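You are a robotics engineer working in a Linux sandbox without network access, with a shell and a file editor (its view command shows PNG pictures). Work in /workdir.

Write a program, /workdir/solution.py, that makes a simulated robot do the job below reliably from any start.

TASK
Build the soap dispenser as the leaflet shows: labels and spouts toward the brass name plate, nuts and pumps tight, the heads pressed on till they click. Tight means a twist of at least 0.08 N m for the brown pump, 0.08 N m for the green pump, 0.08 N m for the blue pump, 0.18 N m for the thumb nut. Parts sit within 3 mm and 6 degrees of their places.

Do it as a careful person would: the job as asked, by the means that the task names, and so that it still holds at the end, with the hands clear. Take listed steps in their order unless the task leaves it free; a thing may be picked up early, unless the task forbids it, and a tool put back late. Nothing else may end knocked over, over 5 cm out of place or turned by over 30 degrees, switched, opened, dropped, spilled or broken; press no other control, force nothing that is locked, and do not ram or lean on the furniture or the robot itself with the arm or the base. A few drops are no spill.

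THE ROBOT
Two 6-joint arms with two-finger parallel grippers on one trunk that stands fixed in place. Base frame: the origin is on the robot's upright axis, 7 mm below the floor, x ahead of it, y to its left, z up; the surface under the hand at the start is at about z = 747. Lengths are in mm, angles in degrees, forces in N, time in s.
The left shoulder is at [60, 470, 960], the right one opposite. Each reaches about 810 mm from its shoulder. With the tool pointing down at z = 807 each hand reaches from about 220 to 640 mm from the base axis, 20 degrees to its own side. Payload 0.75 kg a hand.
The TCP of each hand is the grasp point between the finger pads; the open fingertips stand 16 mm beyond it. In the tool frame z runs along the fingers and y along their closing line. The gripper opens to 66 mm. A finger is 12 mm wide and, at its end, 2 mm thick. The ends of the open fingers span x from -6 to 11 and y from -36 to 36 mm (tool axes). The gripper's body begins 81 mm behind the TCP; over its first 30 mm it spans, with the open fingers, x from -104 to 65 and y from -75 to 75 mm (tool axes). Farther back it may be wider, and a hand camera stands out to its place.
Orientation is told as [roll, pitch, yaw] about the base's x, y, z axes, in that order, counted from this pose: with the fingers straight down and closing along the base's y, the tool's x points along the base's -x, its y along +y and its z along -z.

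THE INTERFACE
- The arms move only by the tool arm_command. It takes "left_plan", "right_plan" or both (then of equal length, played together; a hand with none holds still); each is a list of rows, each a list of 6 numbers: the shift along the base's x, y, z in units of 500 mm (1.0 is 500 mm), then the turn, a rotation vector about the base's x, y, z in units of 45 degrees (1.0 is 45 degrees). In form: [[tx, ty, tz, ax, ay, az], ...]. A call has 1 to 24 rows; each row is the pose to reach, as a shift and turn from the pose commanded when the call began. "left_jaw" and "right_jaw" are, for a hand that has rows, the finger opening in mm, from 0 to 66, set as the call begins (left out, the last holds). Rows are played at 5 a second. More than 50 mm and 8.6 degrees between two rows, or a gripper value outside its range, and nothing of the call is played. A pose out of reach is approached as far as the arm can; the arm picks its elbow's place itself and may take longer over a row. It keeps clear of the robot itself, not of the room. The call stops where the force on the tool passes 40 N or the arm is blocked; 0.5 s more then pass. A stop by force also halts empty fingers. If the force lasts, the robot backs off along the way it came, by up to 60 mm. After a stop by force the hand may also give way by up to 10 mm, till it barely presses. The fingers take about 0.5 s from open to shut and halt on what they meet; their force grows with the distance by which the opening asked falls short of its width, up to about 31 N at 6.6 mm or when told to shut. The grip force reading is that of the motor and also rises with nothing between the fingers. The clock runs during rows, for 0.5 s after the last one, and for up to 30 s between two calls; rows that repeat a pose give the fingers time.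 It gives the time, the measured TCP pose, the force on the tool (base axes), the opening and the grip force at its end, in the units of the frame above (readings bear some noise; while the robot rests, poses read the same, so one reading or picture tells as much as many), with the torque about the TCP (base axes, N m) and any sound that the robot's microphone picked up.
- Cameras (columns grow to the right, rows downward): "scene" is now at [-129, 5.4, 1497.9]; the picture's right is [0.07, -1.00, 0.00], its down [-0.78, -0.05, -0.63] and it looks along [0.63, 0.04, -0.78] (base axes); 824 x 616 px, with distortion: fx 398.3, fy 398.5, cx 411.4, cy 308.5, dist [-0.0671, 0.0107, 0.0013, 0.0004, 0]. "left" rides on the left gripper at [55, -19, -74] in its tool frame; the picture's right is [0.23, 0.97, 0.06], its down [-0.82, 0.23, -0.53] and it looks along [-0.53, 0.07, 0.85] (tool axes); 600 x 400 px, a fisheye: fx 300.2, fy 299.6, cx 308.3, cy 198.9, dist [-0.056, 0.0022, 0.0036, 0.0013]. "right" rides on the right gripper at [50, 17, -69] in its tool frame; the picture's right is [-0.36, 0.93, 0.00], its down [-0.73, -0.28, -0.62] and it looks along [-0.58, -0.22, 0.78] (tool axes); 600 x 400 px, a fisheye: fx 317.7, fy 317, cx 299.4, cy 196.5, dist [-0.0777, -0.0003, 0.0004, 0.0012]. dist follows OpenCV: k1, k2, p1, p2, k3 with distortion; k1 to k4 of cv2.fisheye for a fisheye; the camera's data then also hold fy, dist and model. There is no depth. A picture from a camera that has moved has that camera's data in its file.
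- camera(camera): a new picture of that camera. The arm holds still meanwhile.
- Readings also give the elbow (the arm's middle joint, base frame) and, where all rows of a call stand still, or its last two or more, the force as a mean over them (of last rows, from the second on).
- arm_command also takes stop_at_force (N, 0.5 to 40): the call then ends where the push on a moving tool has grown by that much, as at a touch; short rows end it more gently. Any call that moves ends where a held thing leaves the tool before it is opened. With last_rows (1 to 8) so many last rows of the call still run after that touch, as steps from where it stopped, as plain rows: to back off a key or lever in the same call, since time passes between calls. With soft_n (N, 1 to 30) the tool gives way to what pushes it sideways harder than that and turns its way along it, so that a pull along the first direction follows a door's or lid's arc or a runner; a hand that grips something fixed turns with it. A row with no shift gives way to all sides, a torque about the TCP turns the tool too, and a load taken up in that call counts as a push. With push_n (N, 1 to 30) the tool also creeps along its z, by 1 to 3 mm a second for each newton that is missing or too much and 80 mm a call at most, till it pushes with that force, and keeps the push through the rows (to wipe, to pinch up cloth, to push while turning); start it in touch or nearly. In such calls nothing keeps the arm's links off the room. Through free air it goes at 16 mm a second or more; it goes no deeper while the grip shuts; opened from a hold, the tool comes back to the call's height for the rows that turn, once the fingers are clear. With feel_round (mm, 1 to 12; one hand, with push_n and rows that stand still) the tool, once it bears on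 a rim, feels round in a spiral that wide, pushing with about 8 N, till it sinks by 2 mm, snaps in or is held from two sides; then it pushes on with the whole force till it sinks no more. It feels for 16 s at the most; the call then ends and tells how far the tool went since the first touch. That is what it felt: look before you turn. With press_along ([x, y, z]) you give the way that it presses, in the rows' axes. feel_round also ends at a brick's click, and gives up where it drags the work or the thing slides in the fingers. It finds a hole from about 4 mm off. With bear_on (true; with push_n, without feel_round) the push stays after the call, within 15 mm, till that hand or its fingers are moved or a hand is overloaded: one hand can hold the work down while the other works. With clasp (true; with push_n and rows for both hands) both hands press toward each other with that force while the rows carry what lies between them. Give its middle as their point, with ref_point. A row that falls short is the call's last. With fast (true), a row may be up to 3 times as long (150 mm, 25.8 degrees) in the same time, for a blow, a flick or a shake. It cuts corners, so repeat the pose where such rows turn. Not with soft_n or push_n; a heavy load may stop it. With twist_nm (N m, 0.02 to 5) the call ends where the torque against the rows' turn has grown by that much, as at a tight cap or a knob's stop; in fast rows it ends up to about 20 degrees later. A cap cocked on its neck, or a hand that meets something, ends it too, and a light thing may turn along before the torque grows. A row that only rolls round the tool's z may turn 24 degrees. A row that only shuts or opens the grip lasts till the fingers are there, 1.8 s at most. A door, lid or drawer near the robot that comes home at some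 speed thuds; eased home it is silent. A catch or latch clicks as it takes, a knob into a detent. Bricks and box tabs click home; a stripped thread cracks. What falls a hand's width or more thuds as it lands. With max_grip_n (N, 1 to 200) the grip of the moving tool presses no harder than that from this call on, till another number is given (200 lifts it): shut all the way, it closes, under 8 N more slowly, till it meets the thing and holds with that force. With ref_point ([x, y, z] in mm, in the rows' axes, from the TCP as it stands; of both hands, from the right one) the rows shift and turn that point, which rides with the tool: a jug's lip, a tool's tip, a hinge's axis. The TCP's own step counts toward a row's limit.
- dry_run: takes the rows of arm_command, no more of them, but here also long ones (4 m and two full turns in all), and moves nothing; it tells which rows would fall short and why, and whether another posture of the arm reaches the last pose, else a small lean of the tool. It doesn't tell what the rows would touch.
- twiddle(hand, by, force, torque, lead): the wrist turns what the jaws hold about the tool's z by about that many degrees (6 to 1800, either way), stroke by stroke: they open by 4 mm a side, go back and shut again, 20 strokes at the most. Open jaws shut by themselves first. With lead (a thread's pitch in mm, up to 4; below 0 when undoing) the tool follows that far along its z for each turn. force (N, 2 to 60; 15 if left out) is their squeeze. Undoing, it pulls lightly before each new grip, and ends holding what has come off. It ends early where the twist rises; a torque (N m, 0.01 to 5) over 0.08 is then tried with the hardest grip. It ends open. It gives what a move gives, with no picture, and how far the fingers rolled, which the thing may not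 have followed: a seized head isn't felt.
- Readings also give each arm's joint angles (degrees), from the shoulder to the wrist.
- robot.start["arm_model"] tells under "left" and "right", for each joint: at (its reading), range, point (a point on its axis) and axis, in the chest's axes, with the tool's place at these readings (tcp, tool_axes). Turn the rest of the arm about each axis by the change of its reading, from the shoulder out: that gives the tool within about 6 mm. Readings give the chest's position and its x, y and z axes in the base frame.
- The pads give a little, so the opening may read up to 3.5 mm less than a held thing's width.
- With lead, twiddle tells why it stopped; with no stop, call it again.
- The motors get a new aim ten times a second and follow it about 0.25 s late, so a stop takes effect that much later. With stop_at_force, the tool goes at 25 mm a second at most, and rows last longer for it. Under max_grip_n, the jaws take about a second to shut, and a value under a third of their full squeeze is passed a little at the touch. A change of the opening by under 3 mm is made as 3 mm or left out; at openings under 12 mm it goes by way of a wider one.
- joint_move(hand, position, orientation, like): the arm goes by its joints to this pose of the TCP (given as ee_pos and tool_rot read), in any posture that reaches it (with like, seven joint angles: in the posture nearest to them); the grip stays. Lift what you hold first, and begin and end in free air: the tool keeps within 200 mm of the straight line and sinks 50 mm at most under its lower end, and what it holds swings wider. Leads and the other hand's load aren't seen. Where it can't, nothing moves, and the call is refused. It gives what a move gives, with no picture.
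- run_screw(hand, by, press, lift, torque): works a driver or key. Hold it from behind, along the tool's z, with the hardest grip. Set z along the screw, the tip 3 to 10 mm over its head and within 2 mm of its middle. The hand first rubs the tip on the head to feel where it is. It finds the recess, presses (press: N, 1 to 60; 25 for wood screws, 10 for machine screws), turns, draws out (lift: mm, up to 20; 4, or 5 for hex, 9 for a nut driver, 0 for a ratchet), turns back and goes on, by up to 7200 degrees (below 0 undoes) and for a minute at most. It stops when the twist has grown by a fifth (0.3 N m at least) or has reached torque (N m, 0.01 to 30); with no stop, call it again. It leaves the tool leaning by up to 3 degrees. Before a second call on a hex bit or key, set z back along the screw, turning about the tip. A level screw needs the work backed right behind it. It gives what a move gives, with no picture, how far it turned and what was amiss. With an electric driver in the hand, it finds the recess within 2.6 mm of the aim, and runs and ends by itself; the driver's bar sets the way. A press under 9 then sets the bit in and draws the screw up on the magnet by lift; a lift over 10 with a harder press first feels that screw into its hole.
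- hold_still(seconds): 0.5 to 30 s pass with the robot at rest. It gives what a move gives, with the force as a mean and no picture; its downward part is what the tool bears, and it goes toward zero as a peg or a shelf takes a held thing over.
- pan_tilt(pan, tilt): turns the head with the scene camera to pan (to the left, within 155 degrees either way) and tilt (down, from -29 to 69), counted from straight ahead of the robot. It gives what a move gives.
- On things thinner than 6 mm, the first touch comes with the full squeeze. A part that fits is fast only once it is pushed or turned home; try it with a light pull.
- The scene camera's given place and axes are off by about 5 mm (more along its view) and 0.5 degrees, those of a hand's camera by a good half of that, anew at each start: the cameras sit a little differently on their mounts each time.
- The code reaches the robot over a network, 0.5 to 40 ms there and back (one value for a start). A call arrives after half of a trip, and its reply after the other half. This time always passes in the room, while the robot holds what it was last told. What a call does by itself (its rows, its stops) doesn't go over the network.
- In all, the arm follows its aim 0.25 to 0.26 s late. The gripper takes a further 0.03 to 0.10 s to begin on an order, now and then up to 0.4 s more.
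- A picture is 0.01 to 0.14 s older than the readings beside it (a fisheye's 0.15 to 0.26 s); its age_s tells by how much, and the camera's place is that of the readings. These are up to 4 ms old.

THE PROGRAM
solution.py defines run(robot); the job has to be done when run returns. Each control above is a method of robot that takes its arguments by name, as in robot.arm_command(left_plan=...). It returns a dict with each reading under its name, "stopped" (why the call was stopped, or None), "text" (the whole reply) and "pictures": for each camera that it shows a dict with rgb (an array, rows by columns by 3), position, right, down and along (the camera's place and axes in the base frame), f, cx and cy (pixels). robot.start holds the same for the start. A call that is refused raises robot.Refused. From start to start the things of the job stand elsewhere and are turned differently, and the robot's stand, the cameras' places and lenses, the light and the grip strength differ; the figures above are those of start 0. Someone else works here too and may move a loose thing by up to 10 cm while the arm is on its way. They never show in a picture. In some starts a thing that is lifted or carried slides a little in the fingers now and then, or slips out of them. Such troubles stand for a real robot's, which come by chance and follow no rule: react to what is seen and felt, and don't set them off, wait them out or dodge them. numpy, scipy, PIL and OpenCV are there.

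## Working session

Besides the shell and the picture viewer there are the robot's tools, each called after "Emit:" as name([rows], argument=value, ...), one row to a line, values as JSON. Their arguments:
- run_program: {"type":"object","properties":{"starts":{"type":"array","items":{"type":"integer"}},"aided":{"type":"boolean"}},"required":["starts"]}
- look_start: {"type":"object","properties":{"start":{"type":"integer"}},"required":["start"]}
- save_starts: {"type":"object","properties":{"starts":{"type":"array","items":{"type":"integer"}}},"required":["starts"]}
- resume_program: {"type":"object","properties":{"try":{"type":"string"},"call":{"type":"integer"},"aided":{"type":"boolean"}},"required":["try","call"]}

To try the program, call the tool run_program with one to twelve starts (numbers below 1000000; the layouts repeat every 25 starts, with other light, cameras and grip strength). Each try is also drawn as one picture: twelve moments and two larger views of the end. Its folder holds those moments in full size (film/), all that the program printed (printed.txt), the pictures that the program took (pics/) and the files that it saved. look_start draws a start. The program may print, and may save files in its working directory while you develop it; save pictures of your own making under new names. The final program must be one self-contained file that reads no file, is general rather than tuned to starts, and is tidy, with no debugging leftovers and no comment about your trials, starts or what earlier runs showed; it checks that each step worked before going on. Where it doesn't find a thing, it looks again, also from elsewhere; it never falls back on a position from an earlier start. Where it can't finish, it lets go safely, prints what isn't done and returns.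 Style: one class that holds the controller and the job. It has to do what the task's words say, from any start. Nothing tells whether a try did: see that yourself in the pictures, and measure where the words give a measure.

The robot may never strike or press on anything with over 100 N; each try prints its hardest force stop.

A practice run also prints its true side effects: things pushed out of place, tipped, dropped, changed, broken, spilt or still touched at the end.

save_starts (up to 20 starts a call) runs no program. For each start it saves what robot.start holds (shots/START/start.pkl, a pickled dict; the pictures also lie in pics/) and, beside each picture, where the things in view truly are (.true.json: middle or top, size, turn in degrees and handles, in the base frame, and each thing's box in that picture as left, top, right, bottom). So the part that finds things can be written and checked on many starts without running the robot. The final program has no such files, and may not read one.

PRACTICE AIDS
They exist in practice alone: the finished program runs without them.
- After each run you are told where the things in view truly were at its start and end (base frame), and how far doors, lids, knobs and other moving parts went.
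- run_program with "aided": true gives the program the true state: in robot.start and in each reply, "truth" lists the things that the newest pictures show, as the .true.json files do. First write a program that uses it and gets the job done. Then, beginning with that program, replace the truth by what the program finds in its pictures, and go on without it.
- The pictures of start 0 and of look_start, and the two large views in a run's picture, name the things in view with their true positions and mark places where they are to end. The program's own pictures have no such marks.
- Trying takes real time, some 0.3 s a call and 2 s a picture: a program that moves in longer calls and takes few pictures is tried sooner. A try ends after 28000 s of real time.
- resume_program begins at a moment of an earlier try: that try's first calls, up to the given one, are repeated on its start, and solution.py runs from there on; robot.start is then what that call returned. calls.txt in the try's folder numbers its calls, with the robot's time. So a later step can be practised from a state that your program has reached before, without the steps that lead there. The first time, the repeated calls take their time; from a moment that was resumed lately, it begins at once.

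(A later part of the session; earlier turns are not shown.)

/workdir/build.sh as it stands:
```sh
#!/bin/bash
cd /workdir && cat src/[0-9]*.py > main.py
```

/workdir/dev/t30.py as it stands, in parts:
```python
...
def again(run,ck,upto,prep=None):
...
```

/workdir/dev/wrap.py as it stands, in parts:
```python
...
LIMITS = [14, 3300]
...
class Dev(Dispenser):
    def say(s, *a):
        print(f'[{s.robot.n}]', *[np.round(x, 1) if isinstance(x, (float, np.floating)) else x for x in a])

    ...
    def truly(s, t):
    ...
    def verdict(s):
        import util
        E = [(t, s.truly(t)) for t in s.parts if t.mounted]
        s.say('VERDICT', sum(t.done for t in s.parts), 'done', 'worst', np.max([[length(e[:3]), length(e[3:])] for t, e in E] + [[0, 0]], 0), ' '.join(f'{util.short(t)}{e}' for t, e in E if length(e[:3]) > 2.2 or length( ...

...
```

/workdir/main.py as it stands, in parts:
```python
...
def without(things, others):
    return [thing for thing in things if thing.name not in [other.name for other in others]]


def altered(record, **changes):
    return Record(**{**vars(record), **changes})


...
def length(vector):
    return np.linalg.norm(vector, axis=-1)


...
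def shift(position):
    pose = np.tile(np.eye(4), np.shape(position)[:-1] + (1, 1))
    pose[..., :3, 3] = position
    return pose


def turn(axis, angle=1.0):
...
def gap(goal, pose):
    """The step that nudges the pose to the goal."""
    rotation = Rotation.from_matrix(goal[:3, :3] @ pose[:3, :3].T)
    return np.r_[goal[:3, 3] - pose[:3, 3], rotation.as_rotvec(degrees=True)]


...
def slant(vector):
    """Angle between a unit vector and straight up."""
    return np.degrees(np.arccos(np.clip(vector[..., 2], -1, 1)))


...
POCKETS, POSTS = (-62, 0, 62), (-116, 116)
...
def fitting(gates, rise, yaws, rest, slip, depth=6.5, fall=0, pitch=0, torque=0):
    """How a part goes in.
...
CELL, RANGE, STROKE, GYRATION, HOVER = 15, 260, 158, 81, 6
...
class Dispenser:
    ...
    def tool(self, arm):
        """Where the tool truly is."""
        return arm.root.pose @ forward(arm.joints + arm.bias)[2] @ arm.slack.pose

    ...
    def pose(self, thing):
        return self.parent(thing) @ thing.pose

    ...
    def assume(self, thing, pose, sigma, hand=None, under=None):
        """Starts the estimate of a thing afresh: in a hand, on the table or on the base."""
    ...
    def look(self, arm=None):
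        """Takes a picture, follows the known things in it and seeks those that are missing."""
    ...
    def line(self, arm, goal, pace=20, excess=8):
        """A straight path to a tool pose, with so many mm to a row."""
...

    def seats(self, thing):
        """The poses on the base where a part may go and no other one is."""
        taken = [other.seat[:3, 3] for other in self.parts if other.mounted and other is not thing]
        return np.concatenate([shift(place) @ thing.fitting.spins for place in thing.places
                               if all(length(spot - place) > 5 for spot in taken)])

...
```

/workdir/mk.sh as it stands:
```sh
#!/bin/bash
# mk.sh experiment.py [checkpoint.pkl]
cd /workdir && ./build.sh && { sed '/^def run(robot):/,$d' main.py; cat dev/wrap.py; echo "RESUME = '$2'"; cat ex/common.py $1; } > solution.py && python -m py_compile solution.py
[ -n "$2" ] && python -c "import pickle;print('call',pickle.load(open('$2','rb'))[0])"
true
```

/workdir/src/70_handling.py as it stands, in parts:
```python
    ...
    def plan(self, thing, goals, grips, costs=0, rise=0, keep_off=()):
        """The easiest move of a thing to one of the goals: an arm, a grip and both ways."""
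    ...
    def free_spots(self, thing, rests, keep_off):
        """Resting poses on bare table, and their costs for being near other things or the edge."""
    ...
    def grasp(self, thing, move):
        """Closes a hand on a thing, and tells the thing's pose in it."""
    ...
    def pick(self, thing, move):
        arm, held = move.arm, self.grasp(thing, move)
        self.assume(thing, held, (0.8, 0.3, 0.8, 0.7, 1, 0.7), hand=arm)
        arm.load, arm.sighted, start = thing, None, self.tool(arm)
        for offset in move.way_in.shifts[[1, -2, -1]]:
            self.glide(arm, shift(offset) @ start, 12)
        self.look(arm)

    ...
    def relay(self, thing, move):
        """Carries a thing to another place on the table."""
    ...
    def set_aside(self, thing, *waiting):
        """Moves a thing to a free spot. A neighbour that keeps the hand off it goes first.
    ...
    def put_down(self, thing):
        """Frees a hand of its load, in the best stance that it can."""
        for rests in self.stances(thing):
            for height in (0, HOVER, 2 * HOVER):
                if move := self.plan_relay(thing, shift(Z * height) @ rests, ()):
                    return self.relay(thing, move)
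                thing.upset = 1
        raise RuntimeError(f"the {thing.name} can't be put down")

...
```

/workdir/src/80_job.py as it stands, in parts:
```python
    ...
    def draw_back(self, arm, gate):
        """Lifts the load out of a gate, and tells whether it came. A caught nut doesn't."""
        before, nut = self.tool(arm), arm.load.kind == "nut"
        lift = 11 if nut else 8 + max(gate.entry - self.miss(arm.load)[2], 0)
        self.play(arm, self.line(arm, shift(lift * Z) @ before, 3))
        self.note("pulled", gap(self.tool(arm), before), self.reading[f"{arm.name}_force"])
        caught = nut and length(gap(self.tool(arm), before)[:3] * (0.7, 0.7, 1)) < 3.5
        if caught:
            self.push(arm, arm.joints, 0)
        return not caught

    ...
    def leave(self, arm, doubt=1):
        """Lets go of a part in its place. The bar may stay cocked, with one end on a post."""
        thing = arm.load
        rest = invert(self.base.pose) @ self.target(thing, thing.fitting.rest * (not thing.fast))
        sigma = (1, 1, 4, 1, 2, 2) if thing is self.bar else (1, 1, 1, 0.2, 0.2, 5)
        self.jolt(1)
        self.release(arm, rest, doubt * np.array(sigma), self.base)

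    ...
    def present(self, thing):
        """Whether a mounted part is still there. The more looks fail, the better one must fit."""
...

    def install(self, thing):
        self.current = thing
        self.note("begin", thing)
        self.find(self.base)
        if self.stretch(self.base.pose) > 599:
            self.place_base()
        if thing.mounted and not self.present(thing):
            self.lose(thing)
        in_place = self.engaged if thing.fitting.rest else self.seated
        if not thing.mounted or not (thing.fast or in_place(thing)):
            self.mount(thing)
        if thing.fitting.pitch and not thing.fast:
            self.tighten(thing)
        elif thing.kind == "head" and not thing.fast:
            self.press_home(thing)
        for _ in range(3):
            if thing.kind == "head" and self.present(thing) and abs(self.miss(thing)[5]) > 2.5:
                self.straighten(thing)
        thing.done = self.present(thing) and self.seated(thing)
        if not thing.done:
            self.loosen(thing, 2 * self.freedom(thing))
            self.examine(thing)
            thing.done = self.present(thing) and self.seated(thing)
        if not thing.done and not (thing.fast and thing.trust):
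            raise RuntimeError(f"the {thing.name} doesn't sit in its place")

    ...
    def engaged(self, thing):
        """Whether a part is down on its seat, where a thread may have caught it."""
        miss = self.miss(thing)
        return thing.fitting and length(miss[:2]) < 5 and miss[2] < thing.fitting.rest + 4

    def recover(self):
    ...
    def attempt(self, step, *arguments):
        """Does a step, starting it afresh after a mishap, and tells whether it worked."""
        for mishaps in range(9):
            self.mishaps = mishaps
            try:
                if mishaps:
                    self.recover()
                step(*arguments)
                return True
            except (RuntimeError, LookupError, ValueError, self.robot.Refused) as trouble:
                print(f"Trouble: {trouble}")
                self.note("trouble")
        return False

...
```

```bash
cd /workdir && export OMP_NUM_THREADS=1 OPENBLAS_NUM_THREADS=1; ./e <<'E'
J='src/80_job.py'; H='src/70_handling.py'
sub(H,'''            for height in (0, HOVER, 2 * HOVER):''','''            for height in HOVER * np.arange(5 if thing is self.bar else 3):''')
sub(H,'''        arm, held = move.arm, self.grasp(thing, move)
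        self.assume(thing, held, (0.8, 0.3, 0.8, 0.7, 1, 0.7), hand=arm)
        arm.load, arm.sighted, start = thing, None, self.tool(arm)
        for offset in move.way_in.shifts[[1, -2, -1]]:
''','''        arm, threaded = move.arm, thing is self.bar and thing.mounted
        self.assume(thing, self.grasp(thing, move), (0.8, 0.3, 0.8, 0.7, 1, 0.7), hand=arm)
        arm.load, arm.sighted, start = thing, None, self.tool(arm)
        if threaded:
            self.draw_back(arm, thing.fitting.gates[0])
        for offset in move.way_in.shifts[[-1] if threaded else [1, -2, -1]]:
''')
sub(J,'''        """Lifts the load out of a gate, and tells whether it came. A caught nut doesn't."""
''','''        """Lifts the load out of a gate, and tells whether it came. A caught nut doesn't.

        A bar that hangs by one end would wedge and draw a bottle out, so it is let down again.
        """
''')
sub(J,'''        caught = nut and length''','''        if arm.load is self.bar:
            self.look(arm)
            if slant(self.pose(self.bar)[:3, 2]) > 12:
                self.play(arm, self.line(arm, before, 3))
                self.leave(arm, 3)
                raise RuntimeError("the lock bar hangs on a post")
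        caught = nut and length''')
sub(J,'''    def install(self, thing):
        self.current = thing
''','''    def check_bottles(self):
        """Puts back any bottle that a mishap with the bar has drawn out."""
        for bottle in self.bottles:
            bottle.done = bottle.done and self.present(bottle)
            if not bottle.done:
                if self.bar.mounted:
                    self.set_aside(self.bar)
                self.install(bottle)

    def install(self, thing):
        if thing is self.bar and self.mishaps:
            self.check_bottles()
        self.current = thing
''')
sub(J,'''        """Whether a part is down on its seat, where a thread may have caught it."""
        miss = self.miss(thing)
        return thing.fitting and length(miss[:2]) < 5 and miss[2] < thing.fitting.rest + 4
''','''        """Whether a part is down on its seat, where a thread or a neck may have caught it."""
        miss, play = self.miss(thing), 26 if thing is self.bar else 4
        return thing.fitting and length(miss[:2]) < 5 and miss[2] < thing.fitting.rest + play
''')
sub(J,'''                if mishaps:
''','''                if mishaps or any(arm.load for arm in self.arms):
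''')
E
./build.sh; DEEP=6 python dev/t84.py bar 9; DEEP=12 python dev/t84.py bar 9
cat > ex/bar.py <<'E'
# practice only: the bar is mounted again and again, with a bad first aim; at last a bottle is taken out unknown to the program
LIMITS[:] = [25, 3000]
_line_up, _sink = Dev.line_up, Dev.sink
def line_up(d, arm, gate, offset):
    t = arm.load
    if t is d.bar and d.trick in 'ab' and gate is t.fitting.gates[0]:
        d.good_seat = t.seat; x = d.dice.choice(POSTS); s = d.dice.choice((-1, 1))
        t.seat = t.seat @ (shift(X * x) @ turn(Z, s * d.dice.uniform(1, 1.6)) @ shift(-X * x) if d.trick == 'a' else shift(X * s * d.dice.uniform(2, 3.2)))
        d.say('TRICK', d.trick, gap(t.seat, d.good_seat)); d.trick = '-'
    _line_up(d, arm, gate, offset)
    if t is d.bar and d.trick == 'c' and gate is t.fitting.gates[1]:
        d.say('TRICK c'); d.trick = '-'; raise RuntimeError('pretended')
def sink(d, arm, gate, offset):
    t = arm.load; tricked = t is d.bar and d.good_seat is not None
    r = _sink(d, arm, altered(gate, depth=9) if tricked else gate, offset)
    if tricked: t.seat, d.good_seat = d.good_seat, None
    return r
Dev.line_up, Dev.sink = line_up, sink
def result(d, p, *pre):
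    t0 = d.reading['t']; pre = list(pre)
    def step(p):
        if pre: raise RuntimeError(pre.pop())
        d.install(p)
    ok = d.attempt(step, p); d.say('RESULT', p.name, 'ok' if ok and p.done else 'FAIL', int(d.reading['t'] - t0), d.truly(p))
    if not ok: d.attempt(d.recover)
def experiment(d):
    d.dice = np.random.default_rng(int(abs(d.reading['left_ee_pos'][0]) * 10 + abs(d.reading['left_force'][0]) * 1000))
    d.trick, d.good_seat = '-', None
    d.attempt(d.survey); d.attempt(d.place_base)
    for p in d.bottles: result(d, p)
    for k, trick in enumerate('-abaca'):
        d.trick, d.bar.done = trick, False
        result(d, d.bar); d.bar.done = False
        d.attempt(d.set_aside, d.bar)
    t = d.bottles[d.dice.choice((0, 2))]; pose = t.pose; t.done = False
    for k in range(4):
        spots, costs = d.free_spots(t, shift(Z * HOVER) @ (t.rests[-1] @ t.twins if k < 2 else t.rests[:1]), d.reserved)
        move = d.plan(t, spots, t.grips, costs + length(spots[:, :3, 3] - d.pose(t)[:3, 3]) / 100)
        if move: break
    t.upset = 1; d.relay(t, move); d.say('TOOK OUT', t.name, t.pose[:3, 3], t.pose[:3, 2])
    d.assume(t, pose, (1, 1, 1, .2, .2, 1), under=d.base); t.done, t.upset, t.trust, t.fit = True, 0, .8, 0
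    result(d, d.bar, 'pretended')
    d.attempt(d.overview); d.verdict()
E
./mk.sh ex/bar.py
```

```text
9 bar:+ | 9 bar:+ | 
```

Emit:
run_program(starts=[184,193,194,195,196,197,198,199,200,201], aided=true)

```text
start 184: the program ran to its end; ended at 581 s after 342 calls; force stops 0; side effects: none; picture: runs/057_start184/film.png
truly, at the start (base frame, mm): dispenser base middle [459.0, 173.0, 806.0], turned 160.0 degrees; brown bottle middle [530.0, 461.0, 806.0], turned 79.0 degrees; green bottle middle [373.0, 319.0, 806.0], turned 58.0 degrees; blue bottle middle [469.0, 302.0, 806.0], turned 97.0 degrees; lock bar middle [277.0, 366.0, 762.0], turned 80.0 degrees; brown pump middle [344.0, 89.0, 761.0], turned -59.0 degrees; brown pump head middle [263.0, -306.0, 755.0], turned -68.0 degrees; green pump middle [447.0, -381.0, 761.0], turned -81.0 degrees; green pump head middle [309.0, -15.0, 755.0], turned 52.0 degrees; blue pump middle [549.0, 22.0, 761.0], turned -146.0 degrees; blue pump head middle [297.0, -98.0, 755.0], turned -127.0 degrees; thumb nut middle [404.0, -70.0, 753.0], turned 137.0 degrees; thumb nut middle [230.0, 161.0, 753.0], turned 24.0 degrees; bar rest middle [281.0, 368.0, 752.0], turned -104.0 degrees; pump stand middle [544.0, -248.0, 800.0], turned -34.0 degrees; leaflet middle [763.0, 160.0, 878.0], turned -96.0 degrees
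truly, at the end (base frame, mm): dispenser base middle [426.0, 187.0, 806.0], turned -167.0 degrees; brown bottle middle [486.0, 202.0, 818.0], turned -167.0 degrees; green bottle middle [425.0, 188.0, 818.0], turned -167.0 degrees; blue bottle middle [365.0, 173.0, 818.0], turned -167.0 degrees; lock bar middle [425.0, 187.0, 855.0], turned -167.0 degrees; brown pump middle [439.0, -26.0, 761.0], turned -115.0 degrees; brown pump head middle [263.0, -306.0, 755.0], turned -68.0 degrees; green pump middle [447.0, -381.0, 761.0], turned -81.0 degrees; green pump head middle [309.0, -15.0, 755.0], turned 52.0 degrees; blue pump middle [549.0, 22.0, 761.0], turned -146.0 degrees; blue pump head middle [297.0, -98.0, 755.0], turned -127.0 degrees; thumb nut middle [404.0, -70.0, 753.0], turned 137.0 degrees; thumb nut middle [602.0, 333.0, 753.0], turned -116.0 degrees; bar rest middle [281.0, 368.0, 752.0], turned -104.0 degrees; leaflet middle [763.0, 160.0, 878.0], turned -96.0 degrees

start 193: the program ran to its end; ended at 850 s after 473 calls; force stops 0; side effects: none; picture: runs/057_start193/film.png
truly, at the start (base frame, mm): dispenser base middle [425.0, 1.0, 802.0], turned -101.0 degrees; brown bottle middle [307.0, -72.0, 803.0], turned 134.0 degrees; green bottle middle [449.0, 209.0, 803.0], turned -89.0 degrees; blue bottle middle [520.0, 191.0, 803.0], turned 147.0 degrees; lock bar middle [320.0, 217.0, 759.0], turned -105.0 degrees; brown pump middle [290.0, -457.0, 758.0], turned 52.0 degrees; brown pump head middle [320.0, -139.0, 752.0], turned 114.0 degrees; green pump middle [440.0, -565.0, 758.0], turned -142.0 degrees; green pump head middle [241.0, -51.0, 752.0], turned 172.0 degrees; blue pump middle [525.0, -376.0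, 758.0], turned 36.0 degrees; blue pump head middle [378.0, -474.0, 752.0], turned -142.0 degrees; thumb nut middle [299.0, -295.0, 750.0], turned -8.0 degrees; thumb nut middle [616.0, -444.0, 750.0], turned 13.0 degrees; bar rest middle [320.0, 217.0, 749.0], turned -96.0 degrees; pump stand middle [487.0, -385.0, 797.0], turned -92.0 degrees
truly, at the end (base frame, mm): dispenser base middle [372.0, -99.0, 802.0], turned -77.0 degrees; brown bottle middle [358.0, -38.0, 815.0], turned -77.0 degrees; green bottle middle [371.0, -99.0, 815.0], turned -78.0 degrees; blue bottle middle [385.0, -160.0, 815.0], turned -78.0 degrees; lock bar middle [372.0, -99.0, 852.0], turned 102.0 degrees; brown pump middle [290.0, -457.0, 758.0], turned 52.0 degrees; brown pump head middle [520.0, -549.0, 752.0], turned -91.0 degrees; green pump middle [440.0, -565.0, 758.0], turned -142.0 degrees; green pump head middle [241.0, -51.0, 752.0], turned 172.0 degrees; blue pump middle [569.0, -265.0, 758.0], turned -173.0 degrees; blue pump head middle [378.0, -474.0, 752.0], turned -142.0 degrees; thumb nut middle [299.0, -295.0, 750.0], turned -8.0 degrees; thumb nut middle [616.0, -444.0, 750.0], turned 13.0 degrees; pump stand middle [487.0, -384.0, 797.0], turned -93.0 degrees; bar rest middle [320.0, 217.0, 749.0], turned -96.0 degrees; leaflet middle [754.0, -101.0, 874.0], turned -88.0 degrees

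start 194: the program ran to its end; ended at 732 s after 433 calls; force stops 0; side effects: none; picture: runs/057_start194/film.png
truly, at the start (base frame, mm): dispenser base middle [448.0, -1.0, 795.0], turned -13.0 degrees; brown bottle middle [331.0, 215.0, 795.0], turned 179.0 degrees; green bottle middle [395.0, 99.0, 795.0], turned 96.0 degrees; blue bottle middle [624.0, 392.0, 795.0], turned -64.0 degrees; lock bar middle [446.0, 333.0, 751.0], turned 90.0 degrees; brown pump middle [597.0, -376.0, 750.0], turned 16.0 degrees; brown pump head middle [287.0, -383.0, 744.0], turned 41.0 degrees; green pump middle [495.0, -301.0, 750.0], turned -179.0 degrees; green pump head middle [613.0, 67.0, 744.0], turned -69.0 degrees; blue pump middle [306.0, -214.0, 750.0], turned 76.0 degrees; blue pump head middle [462.0, 151.0, 744.0], turned -93.0 degrees; thumb nut middle [398.0, -235.0, 742.0], turned 106.0 degrees; thumb nut middle [355.0, -131.0, 742.0], turned 47.0 degrees; pump stand middle [539.0, -256.0, 789.0], turned -81.0 degrees; bar rest middle [441.0, 332.0, 741.0], turned -92.0 degrees
truly, at the end (base frame, mm): dispenser base middle [364.0, -30.0, 795.0], turned -50.0 degrees; brown bottle middle [323.0, 18.0, 807.0], turned -50.0 degrees; green bottle middle [364.0, -30.0, 807.0], turned -51.0 degrees; blue bottle middle [402.0, -77.0, 807.0], turned -50.0 degrees; lock bar middle [364.0, -31.0, 844.0], turned -50.0 degrees; brown pump middle [407.0, -374.0, 750.0], turned 31.0 degrees; brown pump head middle [287.0, -383.0, 744.0], turned 41.0 degrees; green pump middle [448.0, -283.0, 749.0], turned -5.0 degrees; green pump head middle [613.0, 67.0, 744.0], turned -69.0 degrees; blue pump middle [306.0, -214.0, 750.0], turned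 76.0 degrees; blue pump head middle [462.0, 151.0, 744.0], turned -93.0 degrees; thumb nut middle [398.0, -235.0, 742.0], turned 106.0 degrees; thumb nut middle [355.0, -131.0, 742.0], turned 47.0 degrees; bar rest middle [442.0, 332.0, 741.0], turned -92.0 degrees; leaflet middle [794.0, 12.0, 867.0], turned -100.0 degrees; pump stand middle [539.0, -256.0, 789.0], turned -81.0 degrees

start 195: the program ran to its end; ended at 603 s after 328 calls; force stops 0; side effects: none; picture: runs/057_start195/film.png
truly, at the start (base frame, mm): dispenser base middle [418.0, 103.0, 798.0], turned -60.0 degrees; brown bottle middle [489.0, 168.0, 799.0], turned 39.0 degrees; green bottle middle [427.0, 406.0, 799.0], turned -28.0 degrees; blue bottle middle [243.0, 230.0, 799.0], turned -81.0 degrees; lock bar middle [281.0, 435.0, 755.0], turned 80.0 degrees; brown pump middle [385.0, -144.0, 754.0], turned -42.0 degrees; brown pump head middle [560.0, 142.0, 748.0], turned -148.0 degrees; green pump middle [516.0, -282.0, 754.0], turned -71.0 degrees; green pump head middle [273.0, 84.0, 748.0], turned -56.0 degrees; blue pump middle [382.0, -65.0, 754.0], turned 9.0 degrees; blue pump head middle [339.0, 20.0, 748.0], turned -171.0 degrees; thumb nut middle [469.0, -112.0, 746.0], turned 34.0 degrees; thumb nut middle [564.0, 67.0, 746.0], turned 155.0 degrees; bar rest middle [281.0, 440.0, 745.0], turned -110.0 degrees; pump stand middle [616.0, -109.0, 793.0], turned -80.0 degrees; leaflet middle [756.0, 264.0, 870.0], turned -79.0 degrees
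truly, at the end (base frame, mm): dispenser base middle [349.0, 172.0, 798.0], turned -79.0 degrees; brown bottle middle [338.0, 234.0, 811.0], turned -79.0 degrees; green bottle middle [349.0, 173.0, 811.0], turned -79.0 degrees; blue bottle middle [361.0, 111.0, 811.0], turned -79.0 degrees; lock bar middle [349.0, 173.0, 848.0], turned -79.0 degrees; brown pump middle [385.0, -144.0, 754.0], turned -42.0 degrees; brown pump head middle [560.0, 142.0, 748.0], turned -148.0 degrees; green pump middle [516.0, -282.0, 754.0], turned -71.0 degrees; green pump head middle [508.0, 296.0, 748.0], turned -75.0 degrees; blue pump middle [382.0, -65.0, 754.0], turned 9.0 degrees; blue pump head middle [336.0, 20.0, 748.0], turned -161.0 degrees; thumb nut middle [469.0, -112.0, 746.0], turned 34.0 degrees; thumb nut middle [564.0, 67.0, 746.0], turned 155.0 degrees; bar rest middle [281.0, 440.0, 745.0], turned -110.0 degrees

start 196: the program ran to its end; ended at 716 s after 458 calls; force stops 0; side effects: none; picture: runs/057_start196/film.png
truly, at the start (base frame, mm): dispenser base middle [482.0, 9.0, 806.0], turned -89.0 degrees; brown bottle middle [527.0, 200.0, 806.0], turned 123.0 degrees; green bottle middle [552.0, 434.0, 806.0], turned -133.0 degrees; blue bottle middle [284.0, 245.0, 806.0], turned 137.0 degrees; lock bar middle [415.0, 311.0, 762.0], turned -98.0 degrees; brown pump middle [668.0, -30.0, 761.0], turned 73.0 degrees; brown pump head middle [505.0, -253.0, 755.0], turned -93.0 degrees; green pump middle [411.0, -202.0, 761.0], turned 155.0 degrees; green pump head middle [407.0, -335.0, 755.0], turned -140.0 degrees; blue pump middle [344.0, -255.0, 761.0], turned -33.0 degrees; blue pump head middle [705.0, -386.0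, 755.0], turned 138.0 degrees; thumb nut middle [533.0, -351.0, 753.0], turned 170.0 degrees; thumb nut middle [481.0, -364.0, 753.0], turned -119.0 degrees; pump stand middle [628.0, -230.0, 800.0], turned -57.0 degrees; bar rest middle [410.0, 314.0, 752.0], turned -102.0 degrees
truly, at the end (base frame, mm): dispenser base middle [333.0, 3.0, 806.0], turned -81.0 degrees; brown bottle middle [323.0, 64.0, 818.0], turned -81.0 degrees; green bottle middle [333.0, 3.0, 818.0], turned -81.0 degrees; blue bottle middle [343.0, -59.0, 818.0], turned -81.0 degrees; lock bar middle [333.0, 3.0, 856.0], turned -81.0 degrees; brown pump middle [668.0, -30.0, 761.0], turned 73.0 degrees; brown pump head middle [505.0, -253.0, 755.0], turned -93.0 degrees; green pump middle [411.0, -202.0, 761.0], turned 155.0 degrees; green pump head middle [407.0, -335.0, 755.0], turned -140.0 degrees; blue pump middle [344.0, -255.0, 761.0], turned -33.0 degrees; blue pump head middle [705.0, -386.0, 755.0], turned 138.0 degrees; thumb nut middle [533.0, -351.0, 753.0], turned 170.0 degrees; thumb nut middle [481.0, -364.0, 753.0], turned -119.0 degrees; bar rest middle [410.0, 314.0, 752.0], turned -102.0 degrees

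start 197: the program ran to its end; ended at 1096 s after 712 calls; force stops 0; side effects: none; picture: runs/057_start197/film.png
truly, at the start (base frame, mm): dispenser base middle [533.0, 43.0, 802.0], turned -166.0 degrees; brown bottle middle [524.0, 378.0, 803.0], turned 29.0 degrees; green bottle middle [617.0, 163.0, 803.0], turned 170.0 degrees; blue bottle middle [555.0, 248.0, 803.0], turned -63.0 degrees; lock bar middle [320.0, 221.0, 759.0], turned -91.0 degrees; brown pump middle [703.0, -267.0, 758.0], turned -150.0 degrees; brown pump head middle [357.0, -75.0, 752.0], turned -163.0 degrees; green pump middle [570.0, -91.0, 758.0], turned -107.0 degrees; green pump head middle [657.0, 231.0, 752.0], turned -9.0 degrees; blue pump middle [372.0, -173.0, 758.0], turned -177.0 degrees; blue pump head middle [519.0, -363.0, 752.0], turned -37.0 degrees; thumb nut middle [529.0, -260.0, 750.0], turned 75.0 degrees; thumb nut middle [478.0, 232.0, 750.0], turned 116.0 degrees; pump stand middle [602.0, -161.0, 797.0], turned -36.0 degrees; bar rest middle [315.0, 221.0, 749.0], turned -83.0 degrees
truly, at the end (base frame, mm): dispenser base middle [397.0, 56.0, 802.0], turned -139.0 degrees; brown bottle middle [444.0, 97.0, 815.0], turned -139.0 degrees; green bottle middle [397.0, 57.0, 815.0], turned -139.0 degrees; blue bottle middle [350.0, 16.0, 815.0], turned -139.0 degrees; lock bar middle [397.0, 57.0, 852.0], turned 41.0 degrees; brown pump middle [580.0, -350.0, 758.0], turned -157.0 degrees; brown pump head middle [405.0, 488.0, 752.0], turned 129.0 degrees; green pump middle [463.0, -140.0, 757.0], turned 39.0 degrees; green pump head middle [657.0, 231.0, 752.0], turned -9.0 degrees; blue pump middle [372.0, -173.0, 758.0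], turned -177.0 degrees; blue pump head middle [519.0, -363.0, 752.0], turned -37.0 degrees; thumb nut middle [529.0, -260.0, 750.0], turned 75.0 degrees; thumb nut middle [478.0, 232.0, 750.0], turned 116.0 degrees; bar rest middle [315.0, 221.0, 749.0], turned -83.0 degrees; pump stand middle [601.0, -160.0, 797.0], turned -37.0 degrees

start 198: the program ran to its end; ended at 592 s after 343 calls; force stops 0; side effects: none; picture: runs/057_start198/film.png
truly, at the start (base frame, mm): dispenser base middle [538.0, 32.0, 801.0], turned -95.0 degrees; brown bottle middle [572.0, 293.0, 801.0], turned -148.0 degrees; green bottle middle [686.0, 559.0, 801.0], turned -112.0 degrees; blue bottle middle [604.0, 409.0, 801.0], turned 25.0 degrees; lock bar middle [430.0, 260.0, 757.0], turned 80.0 degrees; brown pump middle [571.0, -392.0, 756.0], turned -75.0 degrees; brown pump head middle [449.0, -92.0, 750.0], turned -57.0 degrees; green pump middle [630.0, -5.0, 756.0], turned 61.0 degrees; green pump head middle [444.0, -6.0, 750.0], turned -141.0 degrees; blue pump middle [329.0, -311.0, 756.0], turned -73.0 degrees; blue pump head middle [358.0, -97.0, 750.0], turned 26.0 degrees; thumb nut middle [498.0, -266.0, 748.0], turned -72.0 degrees; thumb nut middle [348.0, -219.0, 748.0], turned -72.0 degrees; bar rest middle [435.0, 262.0, 747.0], turned -98.0 degrees
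truly, at the end (base frame, mm): dispenser base middle [554.0, 245.0, 801.0], turned -107.0 degrees; brown bottle middle [572.0, 304.0, 813.0], turned -107.0 degrees; green bottle middle [554.0, 245.0, 813.0], turned -107.0 degrees; blue bottle middle [536.0, 186.0, 813.0], turned -107.0 degrees; lock bar middle [554.0, 246.0, 851.0], turned 73.0 degrees; brown pump middle [571.0, -392.0, 756.0], turned -75.0 degrees; brown pump head middle [449.0, -92.0, 750.0], turned -57.0 degrees; green pump middle [630.0, -5.0, 756.0], turned 61.0 degrees; green pump head middle [444.0, -6.0, 750.0], turned -141.0 degrees; blue pump middle [329.0, -311.0, 756.0], turned -73.0 degrees; blue pump head middle [358.0, -97.0, 750.0], turned 26.0 degrees; thumb nut middle [498.0, -266.0, 748.0], turned -72.0 degrees; thumb nut middle [348.0, -219.0, 748.0], turned -72.0 degrees; bar rest middle [435.0, 262.0, 747.0], turned -98.0 degrees

start 199: the program ran to its end; ended at 660 s after 370 calls; force stops 0; side effects: none; picture: runs/057_start199/film.png
truly, at the start (base frame, mm): dispenser base middle [405.0, -22.0, 795.0], turned -154.0 degrees; brown bottle middle [561.0, 62.0, 796.0], turned -148.0 degrees; green bottle middle [573.0, 343.0, 796.0], turned 140.0 degrees; blue bottle middle [661.0, 163.0, 796.0], turned 174.0 degrees; lock bar middle [408.0, 216.0, 752.0], turned -65.0 degrees; brown pump middle [260.0, -245.0, 751.0], turned 91.0 degrees; brown pump head middle [401.0, -115.0, 745.0], turned 114.0 degrees; green pump middle [545.0, -371.0, 750.0], turned 71.0 degrees; green pump head middle [345.0, -470.0, 745.0], turned -1.0 degrees; blue pump middle [272.0, -355.0, 751.0], turned 152.0 degrees; blue pump head middle [452.0, -419.0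, 745.0], turned 25.0 degrees; thumb nut middle [327.0, 163.0, 743.0], turned -53.0 degrees; thumb nut middle [406.0, -297.0, 743.0], turned 47.0 degrees; pump stand middle [569.0, -314.0, 790.0], turned -91.0 degrees; bar rest middle [412.0, 216.0, 742.0], turned -82.0 degrees
truly, at the end (base frame, mm): dispenser base middle [373.0, -104.0, 795.0], turned 168.0 degrees; brown bottle middle [434.0, -118.0, 808.0], turned 168.0 degrees; green bottle middle [374.0, -103.0, 808.0], turned 168.0 degrees; blue bottle middle [313.0, -90.0, 808.0], turned 168.0 degrees; lock bar middle [373.0, -104.0, 845.0], turned 167.0 degrees; brown pump middle [260.0, -245.0, 751.0], turned 91.0 degrees; brown pump head middle [514.0, -536.0, 745.0], turned 120.0 degrees; green pump middle [545.0, -371.0, 750.0], turned 71.0 degrees; green pump head middle [345.0, -470.0, 745.0], turned -1.0 degrees; blue pump middle [272.0, -355.0, 751.0], turned 152.0 degrees; blue pump head middle [452.0, -419.0, 745.0], turned 25.0 degrees; thumb nut middle [327.0, 163.0, 743.0], turned -53.0 degrees; thumb nut middle [406.0, -297.0, 743.0], turned 47.0 degrees; bar rest middle [412.0, 216.0, 742.0], turned -82.0 degrees; pump stand middle [569.0, -314.0, 790.0], turned -91.0 degrees

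start 200: the program ran to its end; ended at 530 s after 323 calls; force stops 0; side effects: none; picture: runs/057_start200/film.png
truly, at the start (base frame, mm): dispenser base middle [348.0, 108.0, 808.0], turned -5.0 degrees; brown bottle middle [416.0, 459.0, 808.0], turned 147.0 degrees; green bottle middle [421.0, 290.0, 808.0], turned -147.0 degrees; blue bottle middle [572.0, 447.0, 808.0], turned -36.0 degrees; lock bar middle [282.0, 335.0, 764.0], turned 100.0 degrees; brown pump middle [465.0, -197.0, 763.0], turned -68.0 degrees; brown pump head middle [305.0, -47.0, 757.0], turned -154.0 degrees; green pump middle [419.0, -451.0, 763.0], turned -59.0 degrees; green pump head middle [502.0, -111.0, 757.0], turned 89.0 degrees; blue pump middle [446.0, 5.0, 763.0], turned -32.0 degrees; blue pump head middle [374.0, -153.0, 757.0], turned -75.0 degrees; thumb nut middle [256.0, -209.0, 755.0], turned -4.0 degrees; thumb nut middle [597.0, -96.0, 755.0], turned -38.0 degrees; bar rest middle [283.0, 332.0, 754.0], turned -79.0 degrees; pump stand middle [561.0, -245.0, 802.0], turned -70.0 degrees; leaflet middle [654.0, 156.0, 879.0], turned -82.0 degrees
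truly, at the end (base frame, mm): dispenser base middle [348.0, 108.0, 808.0], turned -5.0 degrees; brown bottle middle [286.0, 114.0, 820.0], turned -4.0 degrees; green bottle middle [348.0, 108.0, 820.0], turned -4.0 degrees; blue bottle middle [410.0, 103.0, 820.0], turned -5.0 degrees; lock bar middle [349.0, 108.0, 857.0], turned -5.0 degrees; brown pump middle [465.0, -197.0, 763.0], turned -68.0 degrees; brown pump head middle [305.0, -47.0, 757.0], turned -154.0 degrees; green pump middle [419.0, -451.0, 763.0], turned -59.0 degrees; green pump head middle [502.0, -111.0, 757.0], turned 89.0 degrees; blue pump middle [446.0, 5.0, 763.0], turned -32.0 degrees; blue pump head middle [374.0, -153.0, 757.0], turned -75.0 degrees; thumb nut middle [256.0, -209.0, 755.0], turned -4.0 degrees; thumb nut middle [361.0, -283.0, 755.0], turned -167.0 degrees; leaflet middle [654.0, 156.0, 879.0], turned -82.0 degrees; bar rest middle [283.0, 332.0, 754.0], turned -79.0 degrees

start 201: the program ran to its end; ended at 690 s after 401 calls; force stops 0; side effects: none; picture: runs/057_start201/film.png
truly, at the start (base frame, mm): dispenser base middle [466.0, 64.0, 806.0], turned -70.0 degrees; brown bottle middle [481.0, 271.0, 806.0], turned 21.0 degrees; green bottle middle [567.0, 325.0, 806.0], turned -4.0 degrees; blue bottle middle [404.0, 238.0, 806.0], turned -84.0 degrees; lock bar middle [429.0, 439.0, 762.0], turned -128.0 degrees; brown pump middle [387.0, -229.0, 761.0], turned -54.0 degrees; brown pump head middle [568.0, -76.0, 755.0], turned -70.0 degrees; green pump middle [674.0, -150.0, 760.0], turned -59.0 degrees; green pump head middle [568.0, 152.0, 755.0], turned -30.0 degrees; blue pump middle [487.0, -336.0, 761.0], turned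 -50.0 degrees; blue pump head middle [671.0, 77.0, 755.0], turned -10.0 degrees; thumb nut middle [601.0, 67.0, 753.0], turned -65.0 degrees; thumb nut middle [325.0, 10.0, 753.0], turned -88.0 degrees; bar rest middle [425.0, 436.0, 752.0], turned -114.0 degrees; pump stand middle [616.0, -226.0, 800.0], turned -88.0 degrees
truly, at the end (base frame, mm): dispenser base middle [345.0, 25.0, 806.0], turned -66.0 degrees; brown bottle middle [320.0, 81.0, 818.0], turned -65.0 degrees; green bottle middle [345.0, 24.0, 818.0], turned -66.0 degrees; blue bottle middle [371.0, -32.0, 818.0], turned -65.0 degrees; lock bar middle [346.0, 24.0, 855.0], turned 114.0 degrees; brown pump middle [387.0, -229.0, 761.0], turned -54.0 degrees; brown pump head middle [568.0, -76.0, 755.0], turned -70.0 degrees; green pump middle [477.0, -252.0, 760.0], turned -131.0 degrees; green pump head middle [568.0, 152.0, 755.0], turned -30.0 degrees; blue pump middle [487.0, -336.0, 761.0], turned -50.0 degrees; blue pump head middle [671.0, 77.0, 755.0], turned -10.0 degrees; thumb nut middle [601.0, 67.0, 753.0], turned -65.0 degrees; thumb nut middle [499.0, -215.0, 753.0], turned 32.0 degrees; bar rest middle [425.0, 436.0, 752.0], turned -114.0 degrees
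```

```bash
cd /workdir; for d in runs/057_*; do echo "== $d"; grep -h "TRICK\|RESULT lock\|Trouble\|TOOK\|Error" $d/dev.txt | tr -s ' ' | cut -c1-90 | head -8; done; tail -8 runs/057_start200/dev.txt | cut -c1-160
```

```text
== runs/057_start184
[276] RESULT lock bar ok 46 [ 1.58 -0.05 -0.51 0. 0.32]
Trouble: need at least one array to concatenate
Trouble: need at least one array to concatenate
Trouble: need at least one array to concatenate
Trouble: need at least one array to concatenate
Trouble: need at least one array to concatenate
Trouble: need at least one array to concatenate
Trouble: need at least one array to concatenate
== runs/057_start193
[407] RESULT lock bar ok 54 [-0.24 -0.08 0.5 0. -0.24]
Trouble: need at least one array to concatenate
Trouble: need at least one array to concatenate
Trouble: need at least one array to concatenate
Trouble: need at least one array to concatenate
Trouble: need at least one array to concatenate
Trouble: need at least one array to concatenate
Trouble: need at least one array to concatenate
== runs/057_start194
[367] RESULT lock bar ok 95 [-0. -1.31 -0.5 0. 0.67]
Trouble: need at least one array to concatenate
Trouble: need at least one array to concatenate
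Trouble: need at least one array to concatenate
Trouble: need at least one array to concatenate
Trouble: need at least one array to concatenate
Trouble: need at least one array to concatenate
Trouble: need at least one array to concatenate
== runs/057_start195
[262] RESULT lock bar ok 71 [-1.06 -0.15 0.5 0. -0.01]
Trouble: need at least one array to concatenate
Trouble: need at least one array to concatenate
Trouble: need at least one array to concatenate
Trouble: need at least one array to concatenate
Trouble: need at least one array to concatenate
Trouble: need at least one array to concatenate
Trouble: need at least one array to concatenate
== runs/057_start196
Trouble: the left hand can't reach its goal
[395] RESULT lock bar ok 235 [ 0.17 0.17 0.5 0. -0.51]
Trouble: need at least one array to concatenate
Trouble: need at least one array to concatenate
Trouble: need at least one array to concatenate
Trouble: need at least one array to concatenate
Trouble: need at least one array to concatenate
Trouble: need at least one array to concatenate
== runs/057_start197
Trouble: the brown bottle isn't where it was
Trouble: the lock bar won't go in
Trouble: the lock bar won't go in
[654] RESULT lock bar ok 354 [-0.56 -0.92 0.5 0. 0.06]
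Trouble: need at least one array to concatenate
Trouble: need at least one array to concatenate
Trouble: need at least one array to concatenate
Trouble: need at least one array to concatenate
== runs/057_start198
[277] RESULT lock bar ok 58 [-0.56 -0.28 0.5 0. -0.17]
Trouble: need at least one array to concatenate
Trouble: need at least one array to concatenate
Trouble: need at least one array to concatenate
Trouble: need at least one array to concatenate
Trouble: need at least one array to concatenate
Trouble: need at least one array to concatenate
Trouble: need at least one array to concatenate
== runs/057_start199
[304] RESULT lock bar ok 58 [-0.23 0.12 0.5 0. -0.86]
Trouble: need at least one array to concatenate
Trouble: need at least one array to concatenate
Trouble: need at least one array to concatenate
Trouble: need at least one array to concatenate
Trouble: need at least one array to concatenate
Trouble: need at least one array to concatenate
Trouble: need at least one array to concatenate
== runs/057_start200
[257] RESULT lock bar ok 54 [ 0.87 0.47 -0.5 0. -0.16]
Trouble: need at least one array to concatenate
Trouble: need at least one array to concatenate
Trouble: need at least one array to concatenate
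Trouble: need at least one array to concatenate
Trouble: need at least one array to concatenate
Trouble: need at least one array to concatenate
Trouble: need at least one array to concatenate
== runs/057_start201
[334] RESULT lock bar ok 52 [ 1.45 0.18 -0.5 0. -0.51]
Trouble: need at least one array to concatenate
Trouble: need at least one array to concatenate
Trouble: need at least one array to concatenate
Trouble: need at least one array to concatenate
Trouble: need at least one array to concatenate
Trouble: need at least one array to concatenate
Trouble: need at least one array to concatenate
    self.note("trouble")
    ~~~~~~~~~^^^^^^^^^^^
  File "solution.py", line 2474, in note
    s.troubles = getattr(s, 'troubles', 0) + 1; assert s.troubles < LIMITS[0] and s.reading['t'] < LIMITS[1]
                                                       ^^^^^^^^^^^^^^^^^^^^^^^^^^^^^^^^^^^^^^^^^^^^^^^^^^^^^
AssertionError
[323] checkpoint crash
calls 323 real 776 sim 530.4 cpu 140
```

```bash
cd /workdir && ./e <<'E'
import glob
f=[f for f in glob.glob('src/*.py') if 'def seats' in open(f).read()][0]
sub(f,'''[other.seat[:3, 3] for other in self.parts if other.mounted and other is not thing]''','''[other.seat[:3, 3] for other in without(self.parts, [thing]) if other.mounted]''')
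E
awk '/BEGIN lock/{k=1} k' runs/057_start197/dev.txt | awk '/RESULT/{exit} /sunk/{s=$0; getline t; print s,t} /move|gripped|Trouble|jump|seated/' | tr -s ' ' | cut -c1-150 | head -50; echo; awk '/BEGIN lock/{k=1} k' runs/057_start196/dev.txt | grep -m1 -B6 TROUBLE | tr -s ' ' | cut -c1-170
```

```text
[365] move lock bar left 1.5 [394.38 54.7 855.06] 40 0.9 [ 0. 0. 70.]
[371] gripped lock bar 37.4 [-0.46 0.83 -1.01 0.12 -0.04 0.37]
[385] jump pump stand [23.02 -0.85 -1.11 -0.03 -1.22 0.96 -1.52]
[385] sunk [ 0.54 -7.97] [-0.42 0.24 18.36 0.46 0.19 0.05] [0.8, -1.7, 2.9] [385] truly [ 1.41 -0.99 18.49 1. 0.06]
[388] sunk [ 1.67 -3. ] [ 0.9 -1.13 10.59 -0.08 -0.66 -0.11] [4.0, -5.3, 11.7] [388] truly [ 1.26 0.42 10.5 0. 0.08]
[390] jump pump stand [20.1 -0.69 -1.1 0.46 -1.25 0.84 -0.18]
[393] jump base [31.37 0.21 -0.05 -0.06 0.4 -0.91 0.74]
[399] sunk [1.33 0.18] [ 0.95 -0.67 11.38 1.2 -1.12 -0.09] [1.7, -1.8, 9.8] [399] truly [ 1.94 -0.24 10.49 1. 0.4 ]
[421] sunk [ 2.38 -1.68] [ 1.09 -0.58 12.74 -0.16 -0.2 0.59] [2.2, 2.9, 9.8] [421] truly [ 1.84 -0.25 13.49 4. 0.71]
[423] jump lock bar [99.44 0.06 0.49 2.27 4.11 2.49 -0.27]
[432] sunk [ 1.13 -0.61] [ 0.47 0.96 13.78 -0.4 -0.28 0.07] [-4.3, 5.8, 10.0] [432] truly [ 1.85 -0.29 12.49 4. -0.25]
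[437] jump base [48.34 -0.63 -0.34 0.73 0.43 -0.66 0.88]
[439] jump base [38.94 0.88 -0.21 1.1 0.49 -0.97 -0.64]
[441] jump base [82.86 0.66 -0.43 1.36 1.05 -0.82 -0.93]
[443] jump base [37.19 -0.67 0.07 0.46 0.31 -0.65 0.96]
[454] sunk [ 1.18 -0.62] [ 1.11 0.04 13.8 -0.3 -0.32 -0.05] [10.5, -5.8, 2.3] [454] truly [11.65 0.42 15.47 4. -0.21]
[476] sunk [ 2.16 -0.37] [ 0.25 1.62 13.84 -0.18 0.03 -0.34] [6.2, -4.1, 12.3] [476] truly [11.81 -2.35 14.46 4. 0.74]
Trouble: the lock bar won't go in
[481] jump lock bar [80.81 0.13 0.33 0.7 2.99 2.3 -0.08]
[493] jump base [102.02 9.31 5.77 0.75 -1.43 -2.55 0.36]
[493] jump pump stand [25.28 -0.1 1.5 -2.52 0.4 0.16 1.7 ]
[493] move lock bar left 3.1 [391.24 56.22 855.39] 40 0.1 [ 0. 0. 70.]
[500] gripped lock bar 39.4 [-0.49 0.21 -0.35 0.11 0.06 -0.01]
[517] jump pump stand [20.78 -0.78 -1.07 0.16 -1.19 0.83 -1.49]
[517] sunk [ 0.61 -8.7 ] [-0.02 -0.38 17.17 0.59 -0.25 -0.25] [1.3, -1.2, 2.6] [517] truly [ 1.73 -0.16 18.5 1. 0.05]
[518] jump base [50.65 -0.52 -1.42 -1.21 -0.57 -0.78 1.9 ]
[522] sunk [1.25 0.47] [ 0.46 -0.31 7.91 2.37 -2.56 -0.35] [-5.0, 5.2, 3.3] [522] truly [ 1.78 -1.57 7.49 3. -0.31]
[529] jump base [43.4 1.59 0.22 0.69 0.35 -1.48 0.93]
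[539] sunk [2.05 1.06] [ 1.09 -1.05 15.28 -0.41 -0.56 0.27] [1.5, -0.2, 13.6] [539] truly [ 3.12 -0.07 14.49 1. 0.07]
[546] jump base [22.97 2.85 1.16 1.63 0.72 -1.39 0.27]
[548] jump base [64.81 0.8 0.11 1.13 0.85 -0.46 -1.63]
[554] jump base [21.38 2.5 1.8 1.75 0.9 -1.29 -0.08]
[561] sunk [ 1.61 -1.3 ] [-1.35 -0.25 12.9 -0.04 0.16 -0.2 ] [0.6, 0.6, 11.2] [561] truly [10.97 -1.45 14.48 0. -0.41]
[570] sunk [ 1.15 -0.62] [-0.01 0.93 13.64 -0.05 -0.19 -0.13] [-1.5, 3.1, 12.2] [570] truly [ 8.8 -0.93 14.48 0. -0.4 ]
[577] jump base [30.4 1.07 0.14 0.78 0.66 -1.11 -0.1 ]
[577] sunk [ 2.61 -0.99] [ 1.73 -1.63 12.83 -0.49 0.02 0.12] [3.4, -3.5, 13.5] [577] truly [12.14 1.49 14.48 1. 0.73]
[588] sunk [1.86 0.81] [ 1.34 0.78 14.68 -0.2 -0.58 0.39] [2.0, -3.0, 14.5] [588] truly [ 5.86 0.2 14.49 1. 0.52]
Trouble: the lock bar won't go in
[598] jump base [86.25 2.6 0.23 0.88 -1.94 -1.22 -0.47]
[598] jump pump stand [80.95 0.99 1.36 -1.89 1.01 -0.13 2.04]
[598] jump lock bar [136.3 0.02 -2.86 1.5 3.76 4.42 -2.26]
[602] jump lock bar [138.98 -1.29 2.25 -1.91 -4.77 -5.35 3.12]
[602] jump leaflet [27.88 -0.31 -0.47 -0.45 -0.89 1.39 -0.59]
[602] seated lock bar [-1.57 -0.13 14.62 0.06 0.14 -0.17] 72 87
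[602] move lock bar left 1.4 [393.59 53.8 855.27] 40 9.1 [ 0. 0. 50.]
[615] gripped lock bar 39.1 [ 0.07 0.65 -0.68 -0.02 0.18 -0.15]
[622] jump pump stand [32.18 -1.73 -1.98 0.63 -0.06 -0.01 -1.83]
[642] sunk [ 1.35 -6.25] [ 1.26 0.42 20.18 -0.07 -0.14 -0.06] [0.9, -0.7, 1.6] [642] truly [-0.56 -0.98 19.5 1. -0.06]
[649] sunk [ 0.85 -5.74] [ 0.1 0.62 8.44 0.22 -0.02 -0.14] [-5.1, 6.1, 1.3] [649] truly [-0.57 -0.96 8.5 1. -0.07]
[652] jump pump stand [201.08 3.18 3.57 -0.22 1.23 -0.9 3.12]

[316] truly [-7.88 0.59 27.51 1. -0.32]
[318] slid lock bar 6.9
[318] left bar:71 bB:49 rP:81 gP:71 bP:13 rH:74
[318] line [ 3.16 23.62] [ 0.04 0.25 24.83 -6.48 -1.15 -0.24]
[318] truly [-3.77 0.92 26.5 6. -0.32]
Trouble: the left hand can't reach its goal
[318] TROUBLE line < glide < line_up < line_up < mount < install < step
```

```bash
cd /workdir && awk '/BEGIN lock/{k=1} k' runs/057_start196/dev.txt | awk '/TROUBLE/{exit} /sunk|line/{s=$0; getline t; sub(/.*truly/,"T",t); print s,t} /move|gripped|Trouble|jump|slid|odd|pulled/' | tr -s ' ' | cut -c1-130 | head -34
```

```text
[207] move lock bar left 1.5 [333.88 5.94 859.34] 40 0.1 [ 0. 0. 70.]
[216] gripped lock bar 37.4 [ 0.26 -0.08 -1.19 0.07 0.06 0.27]
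[223] line [ 1.11 22.54] [ 0.94 0.55 48.93 0.12 -0.09 -0.03] T [-0.86 1.33 49.5 1. -0.58]
[225] line [ 3.34 14.09] [ 1.78 -2.83 40.38 -0.09 -0.64 0. ] T [ 2.26 1.79 41.5 1. -0.58]
[227] line [0.73 5.57] [-0.71 -0.18 31.78 0.25 0.13 -0. ] T [-0.21 -0.85 32.5 1. -0.58]
[229] line [0.67 5.56] [-0.08 -0.65 31.96 0.07 0.12 -0.02] T [-0.04 0.14 32.5 1. -0.59]
[231] line [0.56 0.99] [-0.19 -0.5 27.47 -0.02 -0.01 -0.05] T [-0.04 0.14 28.5 1. -0.58]
[233] jump base [24.72 0.21 -1.77 -0.72 -1.38 -0.36 0.1 ]
[233] odd base 21
[233] sunk [ 2.74 -9.86] [ 2.63 -0.72 16.33 0.27 0.09 -0.01] [0.4, -1.3, 2.5] T [-1.81 1.45 16.5 1. -0.68]
[234] line [2.74 2.44] [ 2.63 -0.65 16.39 0.26 0.1 -0.02] T [-1.81 1.45 16.5 1. -0.69]
[236] odd brown bottle 41
[236] line [ 1.94 -0.11] [ 1.73 0.01 13.93 0.2 0.16 0.11] T [-2.78 1.63 14.5 1. 0.37]
[238] odd brown bottle 21
[238] line [1.66 0.07] [ 1.42 0.04 13.82 0.35 0.2 0.12] T [-2.91 0.66 14.5 1. 0.35]
[240] line [ 1.44 -0.03] [ 0.6 1.11 13.35 0.5 0.32 0.13] T [-5.05 0.01 14.5 0. 0.36]
[242] line [ 1.52 -0.29] [ 0.42 1.27 13.19 0.46 0.29 0.16] T [-5.05 0.01 14.5 0. 0.39]
[244] line [ 1.44 -0.17] [ 0.46 1.14 13.29 0.47 0.29 0.17] T [-5.05 0. 14.5 0. 0.4 ]
[246] line [ 1.43 -0.43] [ 0.35 1.19 13.09 0.44 0.27 0.17] T [-5.06 0. 14.5 0. 0.41]
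[248] slid lock bar 1.9
[248] line [ 1.47 -0.13] [-0.94 0.99 13.94 -0.27 0.28 0.09] T [-4.24 -1.15 14.5 0. -0.59]
[250] line [ 3.13 -0.34] [-2.59 -0.53 13.68 -0.28 0.22 -0.24] T [-3.58 -3.29 14.51 0. -0.59]
[253] sunk [ 3.35 -0.31] [-1.29 -2.51 13.15 -0.5 -0.1 -0.4 ] [-7.1, 12.3, 8.1] T [-1.43 -2.6 14.5 1. -0.56]
[254] pulled [-0.78 0.81 8.61 0.28 0.06 -0.2 ] [1.6, -1.4, -6.9]
[256] line [3.92 7.94] [-2.33 -1.65 21.92 -0.25 -0.03 -0.57] T [-2.58 -3.4 23.51 1. -0.56]
[258] line [2.99 1.1 ] [-1.68 -0.75 14.94 0.32 0.08 -0.58] T [-3.4 -2.25 16.51 1. -0.56]
[260] line [2.68 1.49] [-1.43 -1.31 15.02 0.45 0.2 -0.42] T [-3.39 -2.24 16.51 1. -0.53]
[262] jump base [22.33 0.1 -0.18 0.13 -0.93 -0.44 0.05]
[262] line [1.69 1.9 ] [-0.25 -1.55 15.05 0.64 0.21 0.13] T [-4.18 -1.06 16.51 1. -0.59]
[264] line [1.14 1.5 ] [ 0.43 -0.17 14.81 0.57 0.14 0.36] T [-5. 0.09 16.5 1. 0.52]
[266] line [1.37 3.22] [-0.71 0.21 15.99 0.77 0.58 0.33] T [-6.15 -0.74 17.51 1. -0.45]
[268] line [1.15 4.66] [-1.06 0.06 17.13 0.9 0.7 0.05] T [-6.15 -0.75 18.51 2. -0.36]
[270] line [0.24 2.59] [ 0.2 -0.1 16.39 0.34 0.07 -0.01] T [-5.98 0.24 18.5 1. -0.36]
[272] sunk [ 0.76 -2.18] [ 0.55 0.39 12.06 0.15 -0.11 -0.05] [2.2, -5.5, 12.5] T [-5.99 0.23 14.5 0. -0.36]
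```

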